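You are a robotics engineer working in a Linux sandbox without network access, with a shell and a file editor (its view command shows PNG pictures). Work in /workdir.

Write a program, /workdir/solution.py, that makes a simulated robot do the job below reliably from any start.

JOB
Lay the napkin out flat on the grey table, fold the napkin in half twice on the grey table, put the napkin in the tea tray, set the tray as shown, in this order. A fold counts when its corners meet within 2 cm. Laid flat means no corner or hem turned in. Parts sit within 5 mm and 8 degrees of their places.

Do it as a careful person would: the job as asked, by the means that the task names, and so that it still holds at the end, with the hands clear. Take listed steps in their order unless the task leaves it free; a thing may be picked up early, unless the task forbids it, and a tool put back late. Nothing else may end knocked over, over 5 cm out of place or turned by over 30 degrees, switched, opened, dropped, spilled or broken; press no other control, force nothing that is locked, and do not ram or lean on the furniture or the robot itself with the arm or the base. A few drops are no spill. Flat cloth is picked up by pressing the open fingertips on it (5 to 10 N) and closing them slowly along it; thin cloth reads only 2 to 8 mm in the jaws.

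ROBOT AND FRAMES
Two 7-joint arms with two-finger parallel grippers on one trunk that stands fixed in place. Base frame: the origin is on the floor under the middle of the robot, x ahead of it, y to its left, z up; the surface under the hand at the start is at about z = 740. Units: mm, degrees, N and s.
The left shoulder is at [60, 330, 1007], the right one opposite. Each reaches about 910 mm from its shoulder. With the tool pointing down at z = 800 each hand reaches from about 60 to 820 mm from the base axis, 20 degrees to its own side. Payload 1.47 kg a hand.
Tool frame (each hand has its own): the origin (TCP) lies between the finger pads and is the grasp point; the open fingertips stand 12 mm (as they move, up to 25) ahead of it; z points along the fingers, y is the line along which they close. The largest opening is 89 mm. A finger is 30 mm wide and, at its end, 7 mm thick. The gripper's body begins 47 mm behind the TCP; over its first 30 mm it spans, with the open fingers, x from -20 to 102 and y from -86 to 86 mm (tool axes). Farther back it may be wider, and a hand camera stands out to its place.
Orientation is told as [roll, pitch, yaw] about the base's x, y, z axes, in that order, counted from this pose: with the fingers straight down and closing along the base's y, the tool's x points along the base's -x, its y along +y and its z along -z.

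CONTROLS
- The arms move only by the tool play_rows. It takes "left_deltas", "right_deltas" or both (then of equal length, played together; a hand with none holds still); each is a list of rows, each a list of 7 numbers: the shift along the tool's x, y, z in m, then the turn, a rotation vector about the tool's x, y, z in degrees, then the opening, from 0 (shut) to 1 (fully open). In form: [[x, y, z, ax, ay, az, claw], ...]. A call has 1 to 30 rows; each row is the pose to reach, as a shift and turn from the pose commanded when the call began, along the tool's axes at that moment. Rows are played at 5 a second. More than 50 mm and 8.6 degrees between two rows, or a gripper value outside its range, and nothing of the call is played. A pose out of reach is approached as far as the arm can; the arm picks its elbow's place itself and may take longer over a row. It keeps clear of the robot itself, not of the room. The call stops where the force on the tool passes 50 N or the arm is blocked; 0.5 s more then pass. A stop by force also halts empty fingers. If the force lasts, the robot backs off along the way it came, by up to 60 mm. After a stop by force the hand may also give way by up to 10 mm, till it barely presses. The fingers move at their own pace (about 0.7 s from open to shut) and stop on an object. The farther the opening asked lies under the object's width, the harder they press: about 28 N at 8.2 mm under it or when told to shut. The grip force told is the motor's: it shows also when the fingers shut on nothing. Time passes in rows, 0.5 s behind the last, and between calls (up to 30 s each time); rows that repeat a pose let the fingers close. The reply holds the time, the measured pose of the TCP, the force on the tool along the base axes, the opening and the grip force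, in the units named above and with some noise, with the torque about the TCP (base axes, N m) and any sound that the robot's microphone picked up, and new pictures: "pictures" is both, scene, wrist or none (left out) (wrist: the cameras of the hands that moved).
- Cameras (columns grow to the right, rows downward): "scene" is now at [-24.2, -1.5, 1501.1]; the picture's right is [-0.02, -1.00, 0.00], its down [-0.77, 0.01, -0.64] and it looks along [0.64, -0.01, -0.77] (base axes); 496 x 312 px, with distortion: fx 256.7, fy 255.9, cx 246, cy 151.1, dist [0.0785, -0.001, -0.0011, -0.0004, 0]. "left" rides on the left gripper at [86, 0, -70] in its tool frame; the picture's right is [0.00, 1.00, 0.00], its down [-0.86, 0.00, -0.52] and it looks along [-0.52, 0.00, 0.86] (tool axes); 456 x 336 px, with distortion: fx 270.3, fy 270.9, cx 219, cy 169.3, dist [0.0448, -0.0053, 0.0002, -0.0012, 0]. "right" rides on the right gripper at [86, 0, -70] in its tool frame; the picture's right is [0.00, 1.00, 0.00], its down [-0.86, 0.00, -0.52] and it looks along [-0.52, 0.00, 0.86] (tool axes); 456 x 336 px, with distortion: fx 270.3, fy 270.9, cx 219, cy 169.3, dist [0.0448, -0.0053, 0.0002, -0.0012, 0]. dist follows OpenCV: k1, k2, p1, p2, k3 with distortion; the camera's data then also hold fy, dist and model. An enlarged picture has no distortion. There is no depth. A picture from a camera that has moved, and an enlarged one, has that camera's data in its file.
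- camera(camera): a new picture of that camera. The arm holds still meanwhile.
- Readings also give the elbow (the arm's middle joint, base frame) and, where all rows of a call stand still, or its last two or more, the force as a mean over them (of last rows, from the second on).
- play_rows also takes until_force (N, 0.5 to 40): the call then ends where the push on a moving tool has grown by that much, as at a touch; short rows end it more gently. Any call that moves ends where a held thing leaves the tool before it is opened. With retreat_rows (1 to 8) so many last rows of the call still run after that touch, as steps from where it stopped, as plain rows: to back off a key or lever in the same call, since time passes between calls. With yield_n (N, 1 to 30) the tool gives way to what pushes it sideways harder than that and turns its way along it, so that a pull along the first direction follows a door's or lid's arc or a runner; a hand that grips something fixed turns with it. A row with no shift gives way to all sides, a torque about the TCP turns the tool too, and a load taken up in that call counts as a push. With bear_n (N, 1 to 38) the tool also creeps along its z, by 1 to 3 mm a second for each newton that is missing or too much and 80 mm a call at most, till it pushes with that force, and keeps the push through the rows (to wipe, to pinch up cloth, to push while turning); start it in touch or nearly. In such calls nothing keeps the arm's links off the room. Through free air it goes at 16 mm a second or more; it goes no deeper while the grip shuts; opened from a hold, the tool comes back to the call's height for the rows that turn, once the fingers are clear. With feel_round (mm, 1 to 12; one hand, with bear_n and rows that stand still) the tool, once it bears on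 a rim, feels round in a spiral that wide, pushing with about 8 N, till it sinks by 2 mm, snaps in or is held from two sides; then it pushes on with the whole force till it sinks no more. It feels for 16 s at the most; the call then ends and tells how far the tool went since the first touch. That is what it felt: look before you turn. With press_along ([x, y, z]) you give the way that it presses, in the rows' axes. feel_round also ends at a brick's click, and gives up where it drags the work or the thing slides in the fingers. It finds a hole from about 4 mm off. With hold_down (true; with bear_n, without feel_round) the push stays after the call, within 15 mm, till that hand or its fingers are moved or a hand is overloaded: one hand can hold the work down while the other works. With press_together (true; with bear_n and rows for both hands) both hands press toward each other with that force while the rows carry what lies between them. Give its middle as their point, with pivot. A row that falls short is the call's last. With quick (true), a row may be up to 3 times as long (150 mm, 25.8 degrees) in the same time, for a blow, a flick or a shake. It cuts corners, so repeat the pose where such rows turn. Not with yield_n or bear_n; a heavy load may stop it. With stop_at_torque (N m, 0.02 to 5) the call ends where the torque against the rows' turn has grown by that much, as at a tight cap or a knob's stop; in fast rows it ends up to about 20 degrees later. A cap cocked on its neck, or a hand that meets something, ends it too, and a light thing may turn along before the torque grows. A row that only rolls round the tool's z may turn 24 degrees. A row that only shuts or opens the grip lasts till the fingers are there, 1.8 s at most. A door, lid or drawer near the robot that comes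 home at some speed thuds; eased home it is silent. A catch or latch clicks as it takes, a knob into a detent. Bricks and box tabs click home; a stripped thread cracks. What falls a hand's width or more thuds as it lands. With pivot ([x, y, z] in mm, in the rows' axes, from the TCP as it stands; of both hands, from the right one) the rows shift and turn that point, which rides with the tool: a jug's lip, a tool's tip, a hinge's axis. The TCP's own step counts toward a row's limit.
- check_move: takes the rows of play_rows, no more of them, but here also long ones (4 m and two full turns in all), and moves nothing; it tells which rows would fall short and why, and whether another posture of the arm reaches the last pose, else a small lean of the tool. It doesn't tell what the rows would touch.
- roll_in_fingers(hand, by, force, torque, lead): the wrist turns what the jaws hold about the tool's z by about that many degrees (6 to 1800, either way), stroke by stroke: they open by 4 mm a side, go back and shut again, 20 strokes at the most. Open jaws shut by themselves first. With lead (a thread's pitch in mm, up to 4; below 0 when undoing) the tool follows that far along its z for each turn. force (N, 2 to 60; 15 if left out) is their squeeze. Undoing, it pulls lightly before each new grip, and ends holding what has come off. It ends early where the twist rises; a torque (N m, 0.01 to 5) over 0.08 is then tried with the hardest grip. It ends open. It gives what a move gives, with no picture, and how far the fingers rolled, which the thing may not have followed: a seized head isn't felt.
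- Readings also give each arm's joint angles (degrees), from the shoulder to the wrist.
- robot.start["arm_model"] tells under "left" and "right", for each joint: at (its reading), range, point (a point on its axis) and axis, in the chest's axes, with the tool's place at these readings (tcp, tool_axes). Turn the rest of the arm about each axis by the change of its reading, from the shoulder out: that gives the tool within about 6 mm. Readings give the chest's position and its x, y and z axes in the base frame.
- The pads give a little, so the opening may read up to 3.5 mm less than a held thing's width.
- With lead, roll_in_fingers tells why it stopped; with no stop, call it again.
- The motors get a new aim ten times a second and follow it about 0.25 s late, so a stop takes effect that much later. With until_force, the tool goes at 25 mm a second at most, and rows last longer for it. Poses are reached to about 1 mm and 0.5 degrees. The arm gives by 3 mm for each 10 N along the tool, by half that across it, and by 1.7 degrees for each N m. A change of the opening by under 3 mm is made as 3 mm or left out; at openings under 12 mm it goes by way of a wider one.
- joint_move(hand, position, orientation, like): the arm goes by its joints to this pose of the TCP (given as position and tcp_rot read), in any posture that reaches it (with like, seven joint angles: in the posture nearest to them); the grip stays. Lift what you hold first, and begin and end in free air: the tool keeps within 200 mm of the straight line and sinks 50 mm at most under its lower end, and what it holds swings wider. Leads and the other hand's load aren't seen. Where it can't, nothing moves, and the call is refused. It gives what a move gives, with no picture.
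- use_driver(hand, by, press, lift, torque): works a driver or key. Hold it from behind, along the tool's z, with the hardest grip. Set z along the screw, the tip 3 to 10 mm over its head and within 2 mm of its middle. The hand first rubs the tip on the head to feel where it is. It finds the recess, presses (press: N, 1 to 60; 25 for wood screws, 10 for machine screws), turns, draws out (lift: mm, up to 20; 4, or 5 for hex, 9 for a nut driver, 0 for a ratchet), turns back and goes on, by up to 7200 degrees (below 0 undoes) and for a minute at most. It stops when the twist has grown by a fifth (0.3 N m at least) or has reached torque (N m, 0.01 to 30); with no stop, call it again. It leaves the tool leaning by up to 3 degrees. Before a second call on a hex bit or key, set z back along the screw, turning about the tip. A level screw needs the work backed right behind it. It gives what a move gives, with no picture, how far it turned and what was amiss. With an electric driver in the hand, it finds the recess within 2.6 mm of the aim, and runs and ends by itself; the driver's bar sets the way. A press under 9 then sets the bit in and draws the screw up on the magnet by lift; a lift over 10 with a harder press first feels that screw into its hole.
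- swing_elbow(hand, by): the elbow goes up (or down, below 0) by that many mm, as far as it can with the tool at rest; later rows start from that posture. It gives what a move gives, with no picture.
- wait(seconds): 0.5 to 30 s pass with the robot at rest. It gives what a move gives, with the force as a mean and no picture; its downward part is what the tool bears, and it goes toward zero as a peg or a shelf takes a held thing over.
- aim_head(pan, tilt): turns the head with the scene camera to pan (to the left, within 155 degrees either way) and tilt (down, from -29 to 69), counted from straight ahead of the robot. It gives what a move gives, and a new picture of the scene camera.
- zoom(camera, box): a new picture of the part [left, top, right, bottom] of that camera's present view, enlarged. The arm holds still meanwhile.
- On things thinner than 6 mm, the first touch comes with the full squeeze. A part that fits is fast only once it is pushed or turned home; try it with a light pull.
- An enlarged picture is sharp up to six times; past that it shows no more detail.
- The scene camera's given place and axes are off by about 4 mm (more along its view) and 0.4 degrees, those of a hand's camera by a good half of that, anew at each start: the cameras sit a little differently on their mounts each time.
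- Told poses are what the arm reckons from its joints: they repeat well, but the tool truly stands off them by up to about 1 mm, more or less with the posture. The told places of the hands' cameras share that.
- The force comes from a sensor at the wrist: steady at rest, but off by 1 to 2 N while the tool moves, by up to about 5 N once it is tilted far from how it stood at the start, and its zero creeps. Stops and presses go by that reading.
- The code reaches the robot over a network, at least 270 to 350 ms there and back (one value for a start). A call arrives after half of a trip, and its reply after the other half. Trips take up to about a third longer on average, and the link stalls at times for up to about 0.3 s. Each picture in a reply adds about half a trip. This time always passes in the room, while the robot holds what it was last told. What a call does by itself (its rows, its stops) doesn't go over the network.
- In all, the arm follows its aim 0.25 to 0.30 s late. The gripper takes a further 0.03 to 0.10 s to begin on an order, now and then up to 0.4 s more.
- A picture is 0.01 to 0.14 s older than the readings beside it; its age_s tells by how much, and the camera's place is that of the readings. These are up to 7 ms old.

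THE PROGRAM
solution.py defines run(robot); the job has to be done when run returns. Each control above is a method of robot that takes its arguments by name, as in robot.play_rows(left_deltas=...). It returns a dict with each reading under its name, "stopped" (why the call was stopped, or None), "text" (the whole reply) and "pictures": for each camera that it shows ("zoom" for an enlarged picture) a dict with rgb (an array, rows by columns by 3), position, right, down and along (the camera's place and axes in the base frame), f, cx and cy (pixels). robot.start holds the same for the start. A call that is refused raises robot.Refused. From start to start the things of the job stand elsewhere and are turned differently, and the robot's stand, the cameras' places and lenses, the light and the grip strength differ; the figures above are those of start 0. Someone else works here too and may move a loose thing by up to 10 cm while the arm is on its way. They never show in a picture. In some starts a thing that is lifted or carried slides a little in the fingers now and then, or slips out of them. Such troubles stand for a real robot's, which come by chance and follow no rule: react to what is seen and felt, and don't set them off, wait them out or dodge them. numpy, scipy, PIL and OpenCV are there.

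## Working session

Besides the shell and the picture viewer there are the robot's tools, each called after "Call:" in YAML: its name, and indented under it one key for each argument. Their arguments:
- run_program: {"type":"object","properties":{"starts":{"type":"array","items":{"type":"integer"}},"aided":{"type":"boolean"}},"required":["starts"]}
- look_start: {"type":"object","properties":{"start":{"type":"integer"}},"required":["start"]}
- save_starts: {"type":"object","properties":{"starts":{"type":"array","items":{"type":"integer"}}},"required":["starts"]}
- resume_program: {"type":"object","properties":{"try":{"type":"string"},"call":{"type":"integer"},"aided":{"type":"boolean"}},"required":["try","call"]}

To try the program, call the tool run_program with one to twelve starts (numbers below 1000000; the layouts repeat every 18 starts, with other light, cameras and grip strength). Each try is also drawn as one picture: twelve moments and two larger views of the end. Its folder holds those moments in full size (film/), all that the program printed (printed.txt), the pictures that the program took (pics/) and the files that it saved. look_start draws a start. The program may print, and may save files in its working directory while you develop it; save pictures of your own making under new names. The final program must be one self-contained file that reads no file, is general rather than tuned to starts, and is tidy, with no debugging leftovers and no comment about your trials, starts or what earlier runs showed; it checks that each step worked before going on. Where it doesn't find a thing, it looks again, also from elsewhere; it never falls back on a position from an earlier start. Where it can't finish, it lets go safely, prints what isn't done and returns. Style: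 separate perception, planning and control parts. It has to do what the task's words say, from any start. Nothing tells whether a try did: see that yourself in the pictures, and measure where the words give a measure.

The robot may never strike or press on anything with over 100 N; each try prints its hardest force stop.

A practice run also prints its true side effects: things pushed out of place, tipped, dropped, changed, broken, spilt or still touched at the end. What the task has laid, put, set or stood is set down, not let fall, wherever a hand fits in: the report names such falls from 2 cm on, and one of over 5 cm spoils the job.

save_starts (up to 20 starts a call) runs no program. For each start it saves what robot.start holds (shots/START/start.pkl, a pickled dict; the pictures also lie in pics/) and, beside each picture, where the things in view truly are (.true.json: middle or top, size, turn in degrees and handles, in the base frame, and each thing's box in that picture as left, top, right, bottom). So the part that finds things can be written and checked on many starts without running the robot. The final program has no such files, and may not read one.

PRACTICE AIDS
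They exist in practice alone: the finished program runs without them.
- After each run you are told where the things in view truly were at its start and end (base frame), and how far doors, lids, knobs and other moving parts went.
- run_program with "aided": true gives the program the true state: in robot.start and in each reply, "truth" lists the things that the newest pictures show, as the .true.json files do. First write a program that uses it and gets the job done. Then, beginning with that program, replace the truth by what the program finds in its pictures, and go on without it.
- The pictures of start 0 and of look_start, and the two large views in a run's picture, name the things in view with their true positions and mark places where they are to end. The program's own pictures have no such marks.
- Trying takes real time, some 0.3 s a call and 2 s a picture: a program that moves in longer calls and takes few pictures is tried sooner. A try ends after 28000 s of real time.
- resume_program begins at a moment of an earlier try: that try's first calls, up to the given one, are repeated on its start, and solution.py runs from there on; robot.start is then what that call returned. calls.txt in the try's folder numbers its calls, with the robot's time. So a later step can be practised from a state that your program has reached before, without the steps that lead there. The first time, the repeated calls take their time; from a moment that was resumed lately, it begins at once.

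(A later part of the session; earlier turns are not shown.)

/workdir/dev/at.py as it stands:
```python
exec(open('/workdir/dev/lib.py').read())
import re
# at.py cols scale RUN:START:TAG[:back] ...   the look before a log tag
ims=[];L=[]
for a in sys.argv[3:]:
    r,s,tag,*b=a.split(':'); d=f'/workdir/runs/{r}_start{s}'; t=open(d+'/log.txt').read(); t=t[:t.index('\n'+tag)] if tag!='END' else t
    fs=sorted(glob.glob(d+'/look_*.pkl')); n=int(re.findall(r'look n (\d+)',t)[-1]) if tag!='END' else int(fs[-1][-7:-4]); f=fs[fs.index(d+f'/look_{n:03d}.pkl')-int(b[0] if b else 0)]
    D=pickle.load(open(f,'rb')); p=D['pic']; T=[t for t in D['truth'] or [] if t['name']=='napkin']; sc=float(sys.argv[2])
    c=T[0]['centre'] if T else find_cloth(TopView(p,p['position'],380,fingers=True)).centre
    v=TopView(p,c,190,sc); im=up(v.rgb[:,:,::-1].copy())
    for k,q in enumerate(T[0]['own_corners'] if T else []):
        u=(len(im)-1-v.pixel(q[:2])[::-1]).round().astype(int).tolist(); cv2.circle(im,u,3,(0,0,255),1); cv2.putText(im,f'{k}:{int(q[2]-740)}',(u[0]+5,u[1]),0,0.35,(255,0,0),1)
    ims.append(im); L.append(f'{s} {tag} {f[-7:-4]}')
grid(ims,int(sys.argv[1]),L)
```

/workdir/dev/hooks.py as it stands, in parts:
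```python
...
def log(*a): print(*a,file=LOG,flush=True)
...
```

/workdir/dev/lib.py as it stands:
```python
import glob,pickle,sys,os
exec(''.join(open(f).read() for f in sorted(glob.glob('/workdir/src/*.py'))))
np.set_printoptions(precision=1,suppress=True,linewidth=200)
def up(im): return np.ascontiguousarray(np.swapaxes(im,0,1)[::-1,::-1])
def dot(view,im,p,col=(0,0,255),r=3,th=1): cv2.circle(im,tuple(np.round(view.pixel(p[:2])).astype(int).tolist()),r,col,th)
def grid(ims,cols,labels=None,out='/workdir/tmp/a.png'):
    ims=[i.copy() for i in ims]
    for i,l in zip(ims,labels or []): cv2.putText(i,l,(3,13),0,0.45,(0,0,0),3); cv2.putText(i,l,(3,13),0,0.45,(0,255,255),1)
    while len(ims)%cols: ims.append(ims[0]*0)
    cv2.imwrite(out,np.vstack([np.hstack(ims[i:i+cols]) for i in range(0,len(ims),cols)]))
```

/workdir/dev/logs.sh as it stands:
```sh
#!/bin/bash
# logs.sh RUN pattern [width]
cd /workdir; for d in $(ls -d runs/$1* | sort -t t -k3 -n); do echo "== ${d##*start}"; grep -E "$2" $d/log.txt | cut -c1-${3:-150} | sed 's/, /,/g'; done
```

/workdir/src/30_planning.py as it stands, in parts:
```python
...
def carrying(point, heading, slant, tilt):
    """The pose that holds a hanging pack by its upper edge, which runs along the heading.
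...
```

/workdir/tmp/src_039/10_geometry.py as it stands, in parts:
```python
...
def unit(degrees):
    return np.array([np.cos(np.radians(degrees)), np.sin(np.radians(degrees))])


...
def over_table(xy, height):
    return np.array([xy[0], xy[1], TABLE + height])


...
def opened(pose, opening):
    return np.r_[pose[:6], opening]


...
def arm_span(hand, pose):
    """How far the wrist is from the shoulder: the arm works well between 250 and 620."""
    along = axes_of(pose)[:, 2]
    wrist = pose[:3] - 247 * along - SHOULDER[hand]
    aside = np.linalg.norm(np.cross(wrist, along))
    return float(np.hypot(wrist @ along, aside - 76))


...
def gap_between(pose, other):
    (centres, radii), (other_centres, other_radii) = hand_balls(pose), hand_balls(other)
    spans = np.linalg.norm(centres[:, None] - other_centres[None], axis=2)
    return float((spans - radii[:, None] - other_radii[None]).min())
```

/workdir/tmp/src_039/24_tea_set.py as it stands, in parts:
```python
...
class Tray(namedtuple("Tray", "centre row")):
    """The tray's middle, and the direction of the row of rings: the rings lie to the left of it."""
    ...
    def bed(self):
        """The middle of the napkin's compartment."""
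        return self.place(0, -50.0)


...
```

```bash
cd /workdir && tail -75 runs/041_start68/solution.py; cat runs/041_start68/log.txt | tail -30 | cut -c1-220
```

```text
    log('sheet',S.centre,S.size,round(S.angle,1),round(S.worst_gap,1),c.whole,S.white_side)
    pickle.dump(dict(pic=c.view.picture,truth=s.arms.readings.get('truth')),open(f'look_{s.arms.n:03d}.pkl','wb'))
NapkinWork.look=look
def after(cls,name):
    f=getattr(cls,name)
    def g(s,*a,**k):
        r=f(s,*a,**k); rel(s.arms,name+(' '+str(r) if isinstance(r,(bool,np.bool_)) else '')); return r
    setattr(cls,name,g)
def true_lane(a):
    ys=[t['centre'][1]+(175 if t['name'] in('cup board',) else 168 if t['name']=='tea tray' else 30) for t in a.readings['truth'] if 'centre' in t and t['name'] not in('napkin','tea tray leaflet')]
    return max(max(ys)+28+147,70)
def guarded(f):
    def run(robot):
        import traceback
        try: f(robot)
        except Exception: log(traceback.format_exc()[-600:]); print('EXC')
    return run
def start_no():
    import os
    return int(os.getcwd().split('start')[-1])
def gaps(a,tag=''):
    C=tc(a); D=np.linalg.norm(C[:,None]-C[None],axis=2)
    if D.max()<100: log('GAPS'+tag,round(D.max(),1),(C-C[C[:,2].argmin()]).astype(int).tolist()); return
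    D[np.eye(4)>0]=999; o=np.argsort(-C[:,1]); lo=[i for i in (0,3)]
    log('GAPS'+tag,D.min(1)[[o[0],o[-1]]],[(C[i]-C[D[i].argmin()]).astype(int).tolist() for i in lo])
def true_room(a):
    T=truth(a,'grey table')[0]['top']; near=T[0]-339.5
    return Room(near,min(near+385,850),true_lane(a)-147,T[1]+600)
def parts(a):
    T=a.readings.get('truth',[]); tr=[t for t in T if t['name']=='tea tray' and 'centre' in t]
    return [(t['name'].split()[-1][0],[int(v) for v in t['centre']],t['tilt']) for t in T if t['name'] in('red saucer','green tea beaker','copper tea caddy')]
def traced(cls,name,fmt=lambda r:''):
    f=getattr(cls,name)
    def g(s,*a,**k):
        r=f(s,*a,**k); log(name,'n',s.arms.n,'t',s.arms.readings['time'],*[x.name for x in a if isinstance(x,Kind)],fmt(r),'w',s.arms.width('right')); return r
    setattr(cls,name,g)
traced(TrayWork,'locate',lambda r:f'{r[0].centre} {r[0].tilt:.0f}')
traced(TrayWork,'pick',lambda r:round(r,1)); traced(TrayWork,'carry',str); traced(TrayWork,'stand_up'); traced(TrayWork,'set_part'); traced(TrayWork,'survey',str)
_pic=Arms.picture
def pic(s,c):
    p=_pic(s,c); pickle.dump(dict(pic=p,truth=s.readings.get('truth')),open(f'pic_{s.n:03d}.pkl','wb')); return p
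Arms.picture=pic
def zoom(a,centre,half=130):
    p=a.scene; c=project(p,np.array(centre,float)); d=np.linalg.norm(np.array(centre)-p['position']); r=half*p['f']/d
    a.note(a.robot.zoom(camera='scene',box=[int(max(c[0]-1.4*r,0)),int(max(c[1]-r,0)),int(min(c[0]+1.4*r,495)),int(min(c[1]+r,311))]))
    log('zoom',a.n,(tc(a)-[0,0,740]).astype(int).tolist())
@guarded
def run(robot):
    a=Arms(robot); w=NapkinWork(a); w.room=Room(310.5,695,-20,415); tray=Tray(np.array([603.9,-396.]),-1.8)
    a.camera_error['left']=np.array([-2.,0]); a.scene=a.note(robot.camera(camera='scene'))['pictures']['scene']
    w.look(np.array([404.,214])); S=w.sheet; edge=w.room.left; AL=22; OFF=35
    x=w.room.near+130
    centre=np.array([x,edge+28])-OFF*unit(AL)-(S.sides[1]-S.centre@S.normals[1])*unit(AL+90)
    w.drag(Grip(S.centre,90+S.angle),Grip(centre,90+AL),80); gaps(a,'d')
    P=lambda out,z,lean,o: pinch_at(over_table([x,edge+out],z),0,(0,lean),o)
    a.go('left',P(30,130,-50,64),P(45,5,-65,64),P(10,3,-65,64))
    a.go('left',*[P(10,3,-65,o) for o in (64,64,40,20,8,0,0,0)],step=12); rel(a,'scooped')
    meet=np.array([w.room.near+150,80.]); H=190
    L=pinch_at(over_table(meet+[0,OFF],H),90,(0,-AL),0)
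    a.go('left',P(10,25,-60,0),P(-30,100,-30,0),pinch_at(over_table([x,edge-70],H),0,(-AL,0),0),L,step=30); rel(a,'meet'); zoom(a,over_table(meet,120))
    R=lambda z,o: pinch_at(over_table(meet-[0,18+(z-H)*0.27],z),-90,(0,15),o)
    log('gap',gap_between(L,R(H-10,60)))
    a.swing('right',shifted(R(H+60,60),[0,-120,0]))
    a.go('right',R(H+40,60),R(H-10,60),step=20); show(a,'right'); zoom(a,over_table(meet,120))
    a.go('right',*[R(H-10,o) for o in (40,20,8,0,0,0)]); rel(a,'taken')
    a.go('left',opened(L,30),opened(L,30),opened(shifted(L,[0,25,45]),30),opened(shifted(L,[0,160,90]),30),step=25); rel(a,'let go'); zoom(a,over_table(meet,120))
    u=unit(tray.row+90)
    def T(s,z,lean,o=0):
        q=over_table(tray.bed+s*u,z); return pinch_at(q,tray.row,lean*u+lean_to_reach('right',q),o)
    a.go('right',T(150,230,0),step=30); zoom(a,over_table(tray.bed+100*u,80),170)
    a.go('right',T(130,165,15),T(70,125,25),step=20); zoom(a,over_table(tray.bed+50*u,50),170)
    a.go('right',T(0,65,40),T(-55,26,45),step=20); zoom(a,over_table(tray.bed,20),170); show(a,'right')
    a.go('right',T(-55,26,45,22),T(-55,26,45,22),T(-80,46,45,22),T(-90,120,30,40),step=15)
    a.go('right',camera_at(over_table(tray.bed-[30,0],300),0)); p=a.picture('right'); rel(a,'stowed'); gaps(a,'3')
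    pickle.dump(dict(pic=p,truth=a.readings.get('truth')),open(f'look_{a.n:03d}.pkl','wb'))
look n 3 t 184.0 [[458, 144, 4], [465, 144, 3], [465, 142, 2], [468, 141, 1]] 0.24 759.0 w 88.8 88.8
sheet [403.9 214. ] [141.2 145.1] -0.1 8.2 True 0
look n 9 t 198.2 [[512, 316, 4], [518, 319, 3], [520, 317, 2], [523, 317, 1]] 0.24 761.0 w 88.8 88.8
sheet [435.9 362. ] [141.1 145. ] 21.7 8.5 True 0
GAPSd 11.4 [[-11, -1, 3], [-5, 2, 2], [-3, 0, 1], [0, 0, 0]]
scooped n 11 t 205.6 [[510, 318, 4], [516, 321, 3], [517, 319, 2], [520, 319, 1]] 0.24 760.0 w 4.4 88.8
meet n 12 t 210.8 [[484, 149, 65], [481, 150, 62], [474, 152, 59], [471, 145, 61]] 0.09 946.0 w 4.0 88.8
zoom 13 [[478, 150, 64], [476, 151, 61], [468, 153, 58], [466, 146, 60]]
gap 7.741334598951447
 right n 16 [461.   58.5 944.6 -89.9   0.1  15.1  60. ] F [0.2, 0.1, 0.1] w 60.0 j [24, 12, 18, 110, 10, 49, 125]
zoom 17 [[484, 149, 64], [481, 150, 62], [475, 152, 58], [472, 145, 61]]
taken n 18 t 226.7 [[496, 154, 69], [490, 155, 65], [482, 152, 60], [479, 144, 61]] 0.08 946.0 w 4.0 3.2
let go n 19 t 229.8 [[505, 138, 63], [501, 138, 58], [491, 141, 54], [485, 133, 57]] 0.09 945.0 w 30.0 3.2
zoom 20 [[508, 135, 62], [504, 135, 58], [495, 138, 54], [487, 130, 57]]
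zoom 22 [[543, -260, 99], [547, -263, 93], [551, -273, 89], [552, -275, 95]]
zoom 24 [[523, -318, 9], [533, -320, 6], [541, -331, 6], [536, -330, 7]]
zoom 26 [[518, -374, 7], [528, -367, 7], [536, -366, 6], [533, -375, 6]]
 right n 26 [ 599.7 -518.3  785.3   -1.9    1.8   44.7    0. ] F [0.4, -0.1, 0.0] w 3.2 j [-36, 51, 4, 77, 35, 80, -46]
stowed n 29 t 245.3 [[517, -374, 7], [528, -367, 7], [536, -366, 6], [533, -375, 6]] 0.24 781.0 w 30.0 88.8
GAPS3 20.6 [[-19, -8, 1], [-8, -1, 1], [0, 0, 0], [-3, -9, 0]]
```

```bash
cd /workdir && bash dev/logs.sh 042 "GAPS|FLAT|ASYM|Error|Failed" 130 | head -120; ls runs/042_start72; sed -n 1,12p runs/042_start72/calls.txt | cut -c1-160
```

```text
== 72
FLAT [290. 292. 293. 287.] [7. 1. 1. 1.]
GAPS1 [12.8  4.6] [[-12,-2,4],[-2,-4,1]]
GAPS2 9.5 [[-7,-1,1],[2,-2,4],[0,0,0],[0,-6,0]]
GAPS3 [  3.  172.4] [[-2,1,2],[-2,-4,-2]]
== 75
FLAT [289. 291. 292. 290.] [7. 1. 1. 6.]
GAPS1 [11.   8.1] [[-2,9,6],[-1,7,4]]
GAPS2 11.6 [[0,0,0],[2,9,7],[3,4,0],[2,10,2]]
GAPS3 [  7.3 112.8] [[-7,2,-1],[7,-2,1]]
== 76
FLAT [286. 295. 295. 287.] [1. 2. 1. 1.]
GAPS1 [43.  19.1] [[-13,41,0],[-2,-19,0]]
GAPS2 [151.2   3.2] [[3,-1,0],[-3,1,0]]
    raise Failed("the second fold is not true")
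<run_path>.Failed: the second fold is not true
== 77
FLAT [286. 293. 294. 286.] [14.  1.  1.  1.]
GAPS1 [255.4 267.9] [[-248,60,11],[-258,72,0]]
    raise Failed("the napkin could not be pinched at its middle")
<run_path>.Failed: the napkin could not be pinched at its middle
== 80
FLAT [294. 293. 286. 284.] [ 3.  1.  1. 10.]
GAPS1 [ 7.7 16.8] [[-1,7,3],[2,14,9]]
GAPS2 22.5 [[-3,1,19],[0,8,21],[0,0,0],[8,11,10]]
GAPS3 [ 13.9 199. ] [[-7,12,1],[-7,3,5]]
== 82
FLAT [284. 290. 265. 260.] [1. 1. 1. 1.]
GAPS1 [11.2 30.5] [[-5,-10,0],[22,21,-2]]
GAPS2 39.4 [[-30,-22,4],[-25,-30,5],[-26,-19,1],[0,0,0]]
GAPS3 [ 13.6 161.6] [[-11,0,8],[11,-27,1]]
== 91
FLAT [291. 293. 292. 286.] [ 2.  1.  1. 15.]
GAPS1 [65.5 20.9] [[-56,34,0],[-17,-2,12]]
GAPS2 62.5 [[0,0,0],[51,25,26],[25,3,0],[4,-1,0]]
GAPS3 [17.7 80.5] [[5,17,1],[-80,-9,1]]
== 92
FLAT [289. 294. 293. 288.] [8. 1. 1. 1.]
GAPS1 [10.3  3.6] [[-3,-4,9],[2,-3,0]]
GAPS2 15.3 [[-4,2,10],[-1,6,14],[-2,3,1],[0,0,0]]
GAPS3 [ 4.4 27. ] [[-3,3,-1],[-9,-17,19]]
== 96
FLAT [285. 290. 291. 290.] [13.  1.  1.  1.]
GAPS1 [14.5 22.1] [[-3,-2,14],[-22,-2,0]]
GAPS2 23.0 [[0,0,0],[5,5,7],[16,2,0],[-7,1,0]]
GAPS3 [19.5 16. ] [[-13,14,-4],[-16,0,0]]
== 99
FLAT [290. 294. 295. 288.] [4. 1. 1. 1.]
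GAPS1 [3.7 6.4] [[-3,-2,1],[-4,-5,0]]
GAPS2 10.9 [[0,-7,2],[4,-5,7],[0,0,0],[-5,-4,1]]
GAPS3 [  4.6 183.7] [[-8,-4,1],[1,4,2]]
== 102
FLAT [290. 292. 292. 286.] [1. 1. 1. 1.]
GAPS1 [6.5 5.4] [[-5,4,1],[-2,5,0]]
GAPS2 10.5 [[0,-3,1],[6,4,6],[0,0,0],[-1,5,0]]
GAPS3 [  5.5 192.5] [[-6,-7,1],[5,-2,1]]
== 107
FLAT [285. 293. 294. 284.] [1. 2. 1. 1.]
GAPS1 [9.  8.1] [[-4,-8,1],[-1,-8,0]]
GAPS2 12.3 [[-2,-2,1],[4,-6,10],[0,0,0],[-1,-11,0]]
GAPS3 66.6 [[-36,56,2],[-41,45,13],[0,0,0],[-17,11,0]]
calls.txt
film
film.png
log.txt
look_005.pkl
look_013.pkl
look_019.pkl
look_025.pkl
look_032.pkl
look_040.pkl
look_046.pkl
look_048.pkl
look_050.pkl
look_052.pkl
look_066.pkl
look_080.pkl
look_093.pkl
look_099.pkl
look_106.pkl
look_116.pkl
look_130.pkl
pic_003.pkl
pic_005.pkl
pic_011.pkl
pic_013.pkl
pic_019.pkl
pic_025.pkl
pic_032.pkl
pic_038.pkl
pic_040.pkl
pic_046.pkl
pic_048.pkl
pic_050.pkl
pic_052.pkl
pic_057.pkl
pic_058.pkl
pic_066.pkl
pic_071.pkl
pic_072.pkl
pic_080.pkl
pic_085.pkl
pic_086.pkl
pic_093.pkl
pic_099.pkl
pic_106.pkl
pic_109.pkl
pic_116.pkl
pic_130.pkl
pics
printed.txt
solution.py
1 3.5 s joint_move
2 7.9 s joint_move
3 8.2 s camera
4 10.8 s joint_move
5 11.1 s camera
6 15.6 s play_rows
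7 20.9 s play_rows
8 22.3 s play_rows
9 25.0 s joint_move
10 26.5 s play_rows
11 26.8 s camera
12 28.5 s joint_move
```

```bash
cd /workdir && python3 dev/zooms.py 041 4 330 && ls runs/041_start68 runs/041_start68/pics | head -40; cat dev/zooms.py
```

```text
runs/041_start68:
calls.txt
film
film.png
log.txt
look_003.pkl
look_009.pkl
look_029.pkl
pic_003.pkl
pic_009.pkl
pic_029.pkl
pics
printed.txt
solution.py

runs/041_start68/pics:
102_left.json
102_left.png
103_scene.json
103_scene.png
105_left.json
105_left.png
112_left.json
112_left.png
117_zoom.json
117_zoom.png
122_zoom.json
122_zoom.png
125_zoom.json
125_zoom.png
128_zoom.json
128_zoom.png
130_zoom.json
130_zoom.png
132_zoom.json
132_zoom.png
135_right.json
135_right.png
exec(open('/workdir/dev/lib.py').read())
# zooms.py DIR cols width [pattern] [last n]
fs=sorted(glob.glob(f'/workdir/runs/{sys.argv[1]}*/pics/*{sys.argv[4] if len(sys.argv)>4 else "zoom"}*.png'))
if len(sys.argv)>5: fs=eval('fs'+sys.argv[5])
W=int(sys.argv[3]); grid([cv2.resize(cv2.imread(f),(W,int(W*0.72)),interpolation=cv2.INTER_AREA) for f in fs],int(sys.argv[2]),[f.split('start')[-1].replace('/pics/',':')[:-4] for f in fs])
```

View /workdir/tmp/a.png

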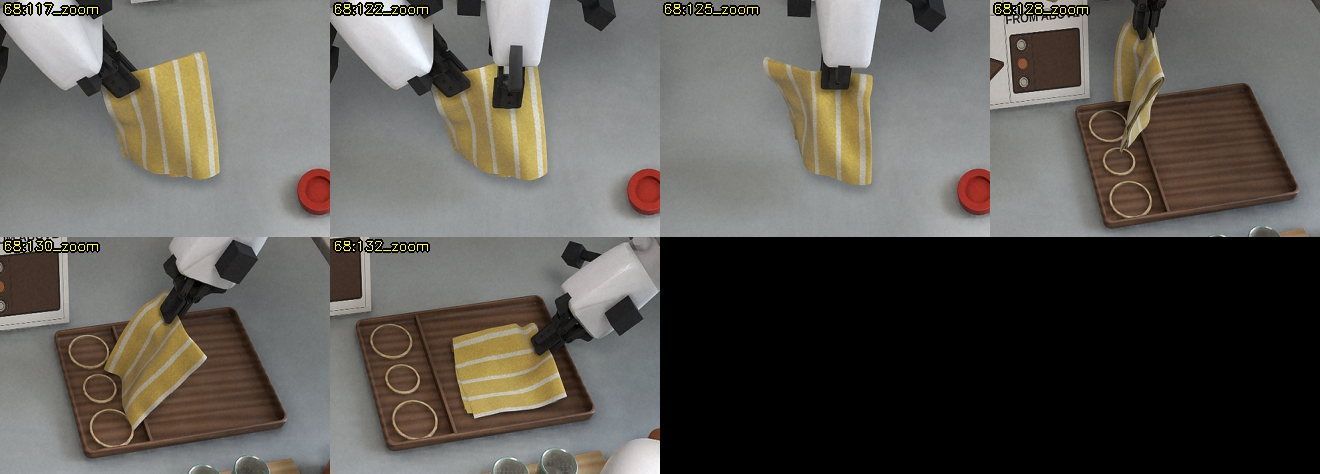

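```bash
cd /workdir && ls runs | sed 's/_.*//' | uniq -c | tail -14 | tr '\n' ' '; for r in 034 039; do echo; echo RUN $r; for d in $(ls -d runs/$r* | sort -t t -k3 -n); do echo -n "${d##*start}: "; grep -E "^GAPS" $d/log.txt | sed 's/, /,/g' | cut -c1-70 | tr '\n' '|'; echo; done; done; grep -n "def fold_once" -A28 tmp/src_039/50_napkin_steps.py
```

```text
      8 027       6 028       8 029      12 030       1 031       1 032       1 033      12 034      12 035       6 038      12 039       1 040       1 041      12 042 
RUN 034
0: GAPS1 [12.4  2.2] [[-12,3,-1],[-2,-1,0]]|GAPS2 22.7 [[-20,-6,9],[-7,-6,2],[0,0,0],[-2,-1,0]]|
1: GAPS1 [36.1 34.1] [[-30,20,0],[29,18,0]]|GAPS2 58.6 [[-24,4,15],[11,14,1],[0,0,0],[29,24,0]]|
2: GAPS1 [ 1.4 11.4] [[1,0,-1],[8,4,7]]|GAPS2 [ 9. 10.] [[1,-8,-4],[7,4,6]]|
3: GAPS1 [2.2 1.4] [[0,-2,-1],[-1,-1,0]]|GAPS2 23.0 [[4,-4,17],[0,-20,1],[0,3,1],[0,0,0]]|
4: GAPS1 [2.4 5. ] [[-2,-1,-1],[5,0,0]]|GAPS2 8.4 [[-5,3,6],[-6,2,2],[-4,1,1],[0,0,0]]|
5: 
6: GAPS1 [15.  6.] [[-12,9,-1],[0,6,0]]|GAPS2 22.5 [[-17,7,13],[-3,10,1],[0,0,0],[1,6,0]]|
8: GAPS1 [21.9 44.3] [[-20,9,0],[-44,-5,-1]]|GAPS2 91.1 [[0,0,0],[-35,-81,20],[19,-72,0],[-14,-90,0]]|
10: GAPS1 [ 3.7 39.6] [[-3,-2,-1],[-27,29,1]]|GAPS2 41.4 [[-9,-8,7],[-6,-10,1],[0,0,0],[-31,23,0]]|
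12: GAPS1 [ 6.7 29.4] [[4,-2,-5],[-21,16,-13]]|GAPS2 27.3 [[17,-13,17],[0,-18,3],[8,-13,1],[0,0,0]]|
14: GAPS1 [ 4.1 13.7] [[0,4,-1],[13,3,3]]|GAPS2 12.6 [[2,-1,2],[0,0,0],[-6,1,0],[6,5,0]]|
17: GAPS1 [ 9.4 32.3] [[-6,7,-2],[30,8,9]]|GAPS2 33.0 [[-6,-5,1],[0,0,0],[-15,-5,0],[16,6,3]]|

RUN 039
21: GAPS1 [30.2 29.4] [[-25,17,0],[24,17,0]]|GAPS2 48.4 [[-26,23,15],[6,18,2],[0,0,0],[20,21,0]]|GAPSd 47.8 [[-26,23,16],[3,19,2],[0,0,0],[19,22,0]]|GAPS3 [ 69.5 261.5] [[147,-216,-11],[89,-2,18]]|
22: 
24: GAPS1 [3.6 7. ] [[-3,-2,0],[7,0,0]]|GAPS2 17.9 [[-4,-8,11],[1,-8,2],[0,0,0],[6,2,0]]|GAPSd 17.9 [[-4,-7,11],[1,-7,2],[0,0,0],[6,3,0]]|GAPS3 94.2 [[22,-26,5],[24,-9,1],[0,0,0],[18,68,1]]|
44: GAPS1 [27.5 17. ] [[-23,15,1],[11,13,0]]|GAPS2 40.0 [[-27,-2,7],[1,6,2],[0,0,0],[9,14,0]]|GAPSd 41.7 [[-29,-3,7],[0,7,2],[0,0,0],[8,15,0]]|GAPS3 [96.  22.4] [[-22,1,4],[-53,80,-1]]|
46: GAPS1 [10.3 47.6] [[9,-4,3],[-45,7,14]]|GAPS2 43.2 [[-6,16,8],[-14,6,3],[0,0,0],[-42,10,1]]|GAPSd 43.7 [[-9,15,8],[-15,5,3],[0,0,0],[-43,8,1]]|GAPS3 48.0 [[0,28,10],[-12,10,1],[0,0,0],[-44,11,1]]|
48: GAPS1 [17.5 16.4] [[-17,4,0],[12,10,5]]|GAPS2 33.6 [[-17,-4,6],[-1,-3,1],[0,0,0],[13,11,4]]|GAPSd 32.7 [[-16,-4,6],[0,-2,1],[0,0,0],[13,11,4]]|GAPS3 88.6 [[54,-58,5],[47,-75,3],[46,-72,1],[0,0,0]]|
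65: 
68: GAPS1 [12.3  5.1] [[-12,2,-2],[5,1,0]]|GAPS2 10.9 [[-10,3,3],[-3,3,2],[-3,1,1],[0,0,0]]|GAPSd 10.9 [[-10,3,3],[-3,3,2],[-3,0,1],[0,0,0]]|GAPS3 [126.3  47.1] [[-46,-10,0],[24,124,1]]|
71: GAPS1 [11.4 10.8] [[-10,-5,-2],[-4,10,0]]|GAPS2 15.7 [[-11,9,3],[1,-1,1],[0,0,0],[-8,3,0]]|GAPSd 12.4 [[-7,6,3],[3,-1,1],[0,0,0],[1,6,0]]|GAPS3 [99.5 28.1] [[-28,-1,2],[-17,98,-3]]|
72: GAPS1 [17.  33.2] [[-12,-12,0],[-32,-9,0]]|GAPS2 29.4 [[-18,7,4],[0,0,0],[8,4,0],[-21,-1,0]]|GAPSd 29.4 [[-19,6,4],[0,0,0],[8,4,0],[-21,-1,0]]|GAPS3 71.4 [[-21,-28,2],[0,0,0],[3,9,0],[-28,43,0]]|
73: GAPS1 [19.2  8.6] [[-19,3,0],[7,5,0]]|GAPS2 28.0 [[-20,-5,5],[0,-4,1],[0,0,0],[6,4,0]]|GAPSd 40.9 [[-33,-8,3],[0,-4,2],[0,0,0],[6,4,0]]|GAPS3 [115.3  29.1] [[-28,8,1],[-72,90,0]]|
74: GAPS1 [33.  32.5] [[-32,8,0],[-18,27,2]]|GAPS2 38.9 [[-22,-3,10],[11,1,1],[0,0,0],[-21,23,4]]|GAPSd 39.1 [[-34,-4,7],[0,0,0],[-9,0,0],[-30,25,2]]|GAPS3 53.9 [[-32,-9,4],[0,0,0],[-10,2,0],[-41,35,1]]|
98:    def fold_once(self):
99-        """Lifts the flat napkin by its middle line and lays it down doubled, the fold towards the robot."""
100-        near, lane = self.room.near, self.room.right + NAPKIN / 2
101-        for _ in range(3):
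102-            if distance(middle_line(self.sheet, PINCH_INSET)["right"].place, SHOULDER["right"][:2]) < 700:
103-                break
104-            start = self.sheet.centre - (self.sheet.size[1] / 2 - 30) * self.sheet.normals[1]
105-            self.drag(Grip(start, 90 + self.sheet.angle), Grip(np.array([near + 165, self.room.right + 30]), 90), 80)
106-        grips = middle_line(self.sheet, PINCH_INSET)
107-        self.pinch(grips)
108-        if min(map(self.arms.width, HANDS)) < 0.7:
109-            raise Failed("the napkin's middle could not be pinched")
110-        half = distance(grips["left"].place, grips["right"].place) / 2
111-        centre, angle = self.sheet.centre, self.sheet.angle
112-        path = [(*centre, 145, angle, 0), (near + 245, lane, 145, 0, 10), (near + 217, lane, 117, 0, 10),
113-                (near + 160, lane, 62, 0, 12), (near + 110, lane, 26, 0, 15), (near + 80, lane, 10, 0, 18)]
114-
115-        def pose(hand, x, y, height, turn, lean):
116-            point = over_table([x, y] + (half if hand == "left" else -half) * unit(turn + 90), height)
117-            needed = lean_to_reach(hand, point)
118-            return pinch_at(point, turn + 90, needed if needed[0] > lean else (lean, 0))
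119-
120-        ways = {hand: [pose(hand, *step) for step in path] for hand in HANDS}
121-        self.arms.move(ways, step=20, turn=4)
122-        release = ((0, 0, 12), (4, 0, 24), (14, 1, 28), (34, 10, 28), (44, 35, 28), (20, 110, 40))
123-        self.arms.move({h: [opened(shifted(ways[h][-1], [-back, 0, up]), opening) for back, up, opening in release]
124-                        for h in HANDS}, step=20)
125-        self.look(np.array([near + 120, lane]))
126-
```

```bash
cd /workdir && ls shots | tr '\n' ' '; cat > tmp/t4.py <<'E'
exec(open('/workdir/dev/lib.py').read())
import json
for s in range(18):
    T=json.load(open(glob.glob(f'/workdir/shots/{s}/pics/*scene.true.json')[0])); T=T if isinstance(T,list) else T['things']
    tr=[t for t in T if t['name']=='tea tray' and 'centre' in t][0]; tray=Tray(np.array(tr['centre'][:2]),(tr['yaw']+180)%180-90)
    lf=[t for t in T if 'leaflet' in t['name']][0]
    u=unit(tray.row+90); r=[]
    for run,z,tilt in ((130,165,15),(0,65,40),(-55,26,45)):
        r.append([round(arm_span('right',carrying(over_table(tray.bed+run*u,z),tray.row,sl,tilt))) for sl in (-8,0,10,20)])
    print(s,tray.bed.round(),round(tray.row),lf.get('centre'),r)
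for al,sl,d in ((28,8,53),(30,8,53),(30,5,53),(35,0,53),(35,5,50),(40,0,50),(35,0,56),(45,0,47)):
    print(al,sl,d,[round(gap_between(carrying(np.array([450,d,930.]),90,-al,0),opened(carrying(np.array([450,0,930.-dz]),-90,-sl,0),o)),1) for o in (60,0) for dz in (10,)])
E
python3 tmp/t4.py
```

```text
0 1 10 11 12 13 14 15 16 17 18 19 2 20 21 22 23 24 25 26 27 28 29 3 30 31 32 33 34 35 36 37 38 39 4 40 41 42 43 44 45 46 47 48 49 5 50 51 52 53 6 7 8 9 Traceback (most recent call last):
  File "/workdir/tmp/t4.py", line 6, in <module>
    lf=[t for t in T if 'leaflet' in t['name']][0]
       ~~~~~~~~~~~~~~~~~~~~~~~~~~~~~~~~~~~~~~~~^^^
IndexError: list index out of range
```

```bash
cd /workdir && sed -i "s/lf=\[t for t in T if 'leaflet' in t\['name'\]\]\[0\]/lf=([t for t in T if 'leaflet' in t['name']]+[{}])[0]/" tmp/t4.py && python3 tmp/t4.py
```

```text
0 [ 669. -278.] -4 None [[606, 569, 522, 479], [572, 533, 486, 442], [587, 549, 502, 459]]
1 [ 642. -423.] -2 None [[573, 534, 485, 437], [600, 562, 515, 470], [632, 596, 551, 508]]
2 [ 599. -429.] -3 None [[534, 495, 446, 398], [561, 524, 477, 432], [595, 560, 515, 472]]
3 [ 528. -315.] 0 [793.0, 39.0, 873.0] [[466, 428, 380, 334], [459, 421, 373, 328], [488, 451, 406, 363]]
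4 [ 626. -358.] 2 None [[553, 514, 465, 418], [571, 533, 486, 441], [602, 566, 521, 477]]
5 [ 684. -475.] -1 None [[617, 578, 529, 481], [663, 626, 580, 535], [699, 664, 619, 576]]
6 [ 582. -463.] 5 None [[514, 476, 427, 379], [583, 549, 506, 463], [628, 596, 555, 515]]
7 [ 607. -469.] 0 None [[543, 504, 455, 406], [595, 559, 514, 470], [635, 601, 558, 516]]
8 [ 740. -330.] -5 None [[670, 631, 584, 539], [650, 611, 564, 520], [667, 629, 582, 539]]
9 [ 535. -421.] -3 None [[473, 434, 385, 337], [501, 465, 419, 374], [538, 504, 460, 418]]
10 [ 605. -490.] 0 [849.0, -95.0, 873.0] [[544, 505, 456, 408], [604, 569, 524, 480], [645, 612, 570, 528]]
11 [ 645. -408.] -5 None [[577, 538, 489, 443], [587, 549, 501, 456], [615, 578, 533, 489]]
12 [ 654. -389.] 3 None [[578, 539, 490, 442], [611, 574, 527, 482], [644, 609, 564, 521]]
13 [ 678. -306.] -7 None [[614, 576, 530, 487], [578, 539, 492, 449], [593, 554, 508, 465]]
14 [ 601. -446.] -2 None [[536, 497, 448, 400], [573, 537, 491, 446], [610, 575, 531, 489]]
15 [ 598. -349.] 2 None [[527, 488, 439, 392], [542, 504, 457, 412], [573, 537, 492, 449]]
16 [ 605. -416.] 5 None [[531, 492, 443, 395], [582, 547, 502, 457], [622, 588, 546, 504]]
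17 [ 563. -386.] 1 [813.0, -79.0, 873.0] [[494, 455, 406, 358], [521, 484, 438, 393], [556, 521, 478, 435]]
28 8 53 [7.2, 7.2]
30 8 53 [13.2, 13.2]
30 5 53 [4.2, 4.2]
35 0 53 [4.2, 4.2]
35 5 50 [15.9, 15.9]
40 0 50 [15.4, 15.4]
35 0 56 [7.1, 7.1]
45 0 47 [26.8, 23.1]
```

```bash
cd /workdir && python3 tmp/t3.py 2>&1 | tail -32; bash dev/logs.sh 042 "GAPS1" 130 | tr '\n' ' '
```

```text
102  T  -2  -6  -6  -3  -1   0  -1 | T  15 -68 -67 -66  14  13  13 |
102  T  -1  -4  -5  -4  -2  -2  -3 | T   5   4   6   7   5   5   6 |
107  T   1   7   7   5   4   2   0 | T   5 nan   1   1  -1  -3   0 |
t72  T  -1  -6 nan -82   0   1   0 | T   1 nan -88 -88 -89 -89 nan |
t72  T  -1   3   5   5   5   7   8 | T  14 -71 -71 -72 nan  10  11 |
t72  T  -0   3   4   4   5   6   4 | T   0 nan  -1  -1   0   0   1 |
t75  T  -4 nan nan   1   0   0  -1 | T   1 -83 -84 nan  -4  -3  -2 |
t76  T  32 -64 -65 -64 nan  29  26 | T -22  -6 nan -13 -10  -7  -5 |
t76  T -12  -6  -4  -1   1   0   2 | T   2 nan -84 -84 -83 nan   4 |
t77  T  36 -64 -66 -68  27  24  19 | T -31 nan  64  65 -25 -22 -19 |
t77  T  19 nan  21  20  19  19  18 | T  19 -67 -67 -67 nan  14  15 |
t77  T   2   6   7   7   5   6   8 | T  19 -65 -66 nan  12  11  11 |
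t77  T   9 nan  12  13  11  11  13 | T  20 -66 -67 -68  14  14  13 |
t77  T  16 nan  19  17  16  18  17 | T  18 -67 -68 nan  12  13  13 |
t80  T   3 nan  76   1   3   3   3 | T   9  -2 -79 -80 -81 nan   5 |
t82  T  -1  -6 nan   4   6   5   3 | T  31 -78 -86 -86 -86   0   0 |
t91  T  -1   4   5   4   3   5   4 | T  -4 nan nan  -1   1   2   4 |
t92  T  -2  -1   1   0  -3   0  -1 | T   1  -5  -4  -3  -3  -3  -3 |
t96  T  -2   0   1  -1  -1  -1  -2 | T -12 -83 nan  -4  -3  -3  -4 |
t99  T  -2   3   3   3   2   3   4 | T  -1 -73 nan   3   3   3   3 |
== 72 GAPS1 [12.8  4.6] [[-12,-2,4],[-2,-4,1]] == 75 GAPS1 [11.   8.1] [[-2,9,6],[-1,7,4]] == 76 GAPS1 [43.  19.1] [[-13,41,0],[-2,-19,0]] == 77 GAPS1 [255.4 267.9] [[-248,60,11],[-258,72,0]] == 80 GAPS1 [ 7.7 16.8] [[-1,7,3],[2,14,9]] == 82 GAPS1 [11.2 30.5] [[-5,-10,0],[22,21,-2]] == 91 GAPS1 [65.5 20.9] [[-56,34,0],[-17,-2,12]] == 92 GAPS1 [10.3  3.6] [[-3,-4,9],[2,-3,0]] == 96 GAPS1 [14.5 22.1] [[-3,-2,14],[-22,-2,0]] == 99 GAPS1 [3.7 6.4] [[-3,-2,1],[-4,-5,0]] == 102 GAPS1 [6.5 5.4] [[-5,4,1],[-2,5,0]] == 107 GAPS1 [9.  8.1] [[-4,-8,1],[-1,-8,0]] 
```

```bash
cd /workdir && cat > tmp/t5.py <<'E'
import re,glob,numpy as np
for d in sorted(glob.glob('/workdir/runs/042*')):
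    t=open(d+'/log.txt').read()
    if 'GAPS2' not in t: continue
    r=t[t.index('GAPS2'):]; m=re.search(r'look n \d+ t \S+ (\[\[.*?\]\])',r)
    if m:
        C=np.array(eval(m.group(1))); print(d[-3:],r.split()[1],np.linalg.norm(C[:,None]-C[None],axis=2).max().round(1), re.search(r'sheet .*',r).group(0))
E
python3 tmp/t5.py; python3 dev/at.py 6 1.6 042:72:GAPS2 042:75:GAPS2 042:80:GAPS2 042:92:GAPS2 042:96:GAPS2 042:107:GAPS2
```

```text
102 10.5 11.0 sheet [513.1 408.2] [145.6 146.8] 21.7 5.0 True 1
107 12.3 12.4 sheet [411.6 418.5] [146.5 138.2] 23.5 9.4 True 1
t72 9.5 8.3 sheet [562.4 510.1] [150.  150.5] 22.6 19.7 True 1
t75 11.6 11.0 sheet [418.4 464.8] [152.  147.5] 21.8 12.8 True 3
t80 22.5 21.6 sheet [621.6 457.1] [147.3 152.3] 22.7 19.2 True 3
t82 39.4 39.9 sheet [465.3 312.3] [149.6 152.1] 22.3 6.5 True 3
t91 62.5 61.8 sheet [519.  362.3] [148.6 153.1] 21.2 9.2 True 1
t92 15.3 13.9 sheet [468.6 363.9] [146.3 143.4] 22.6 7.5 True 1
t96 23.0 21.9 sheet [467.6 360.8] [145.8 141.8] 21.1 9.0 True 3
t99 10.9 10.8 sheet [418.7 359.3] [147.5 147.7] 22.0 20.8 True 1
```

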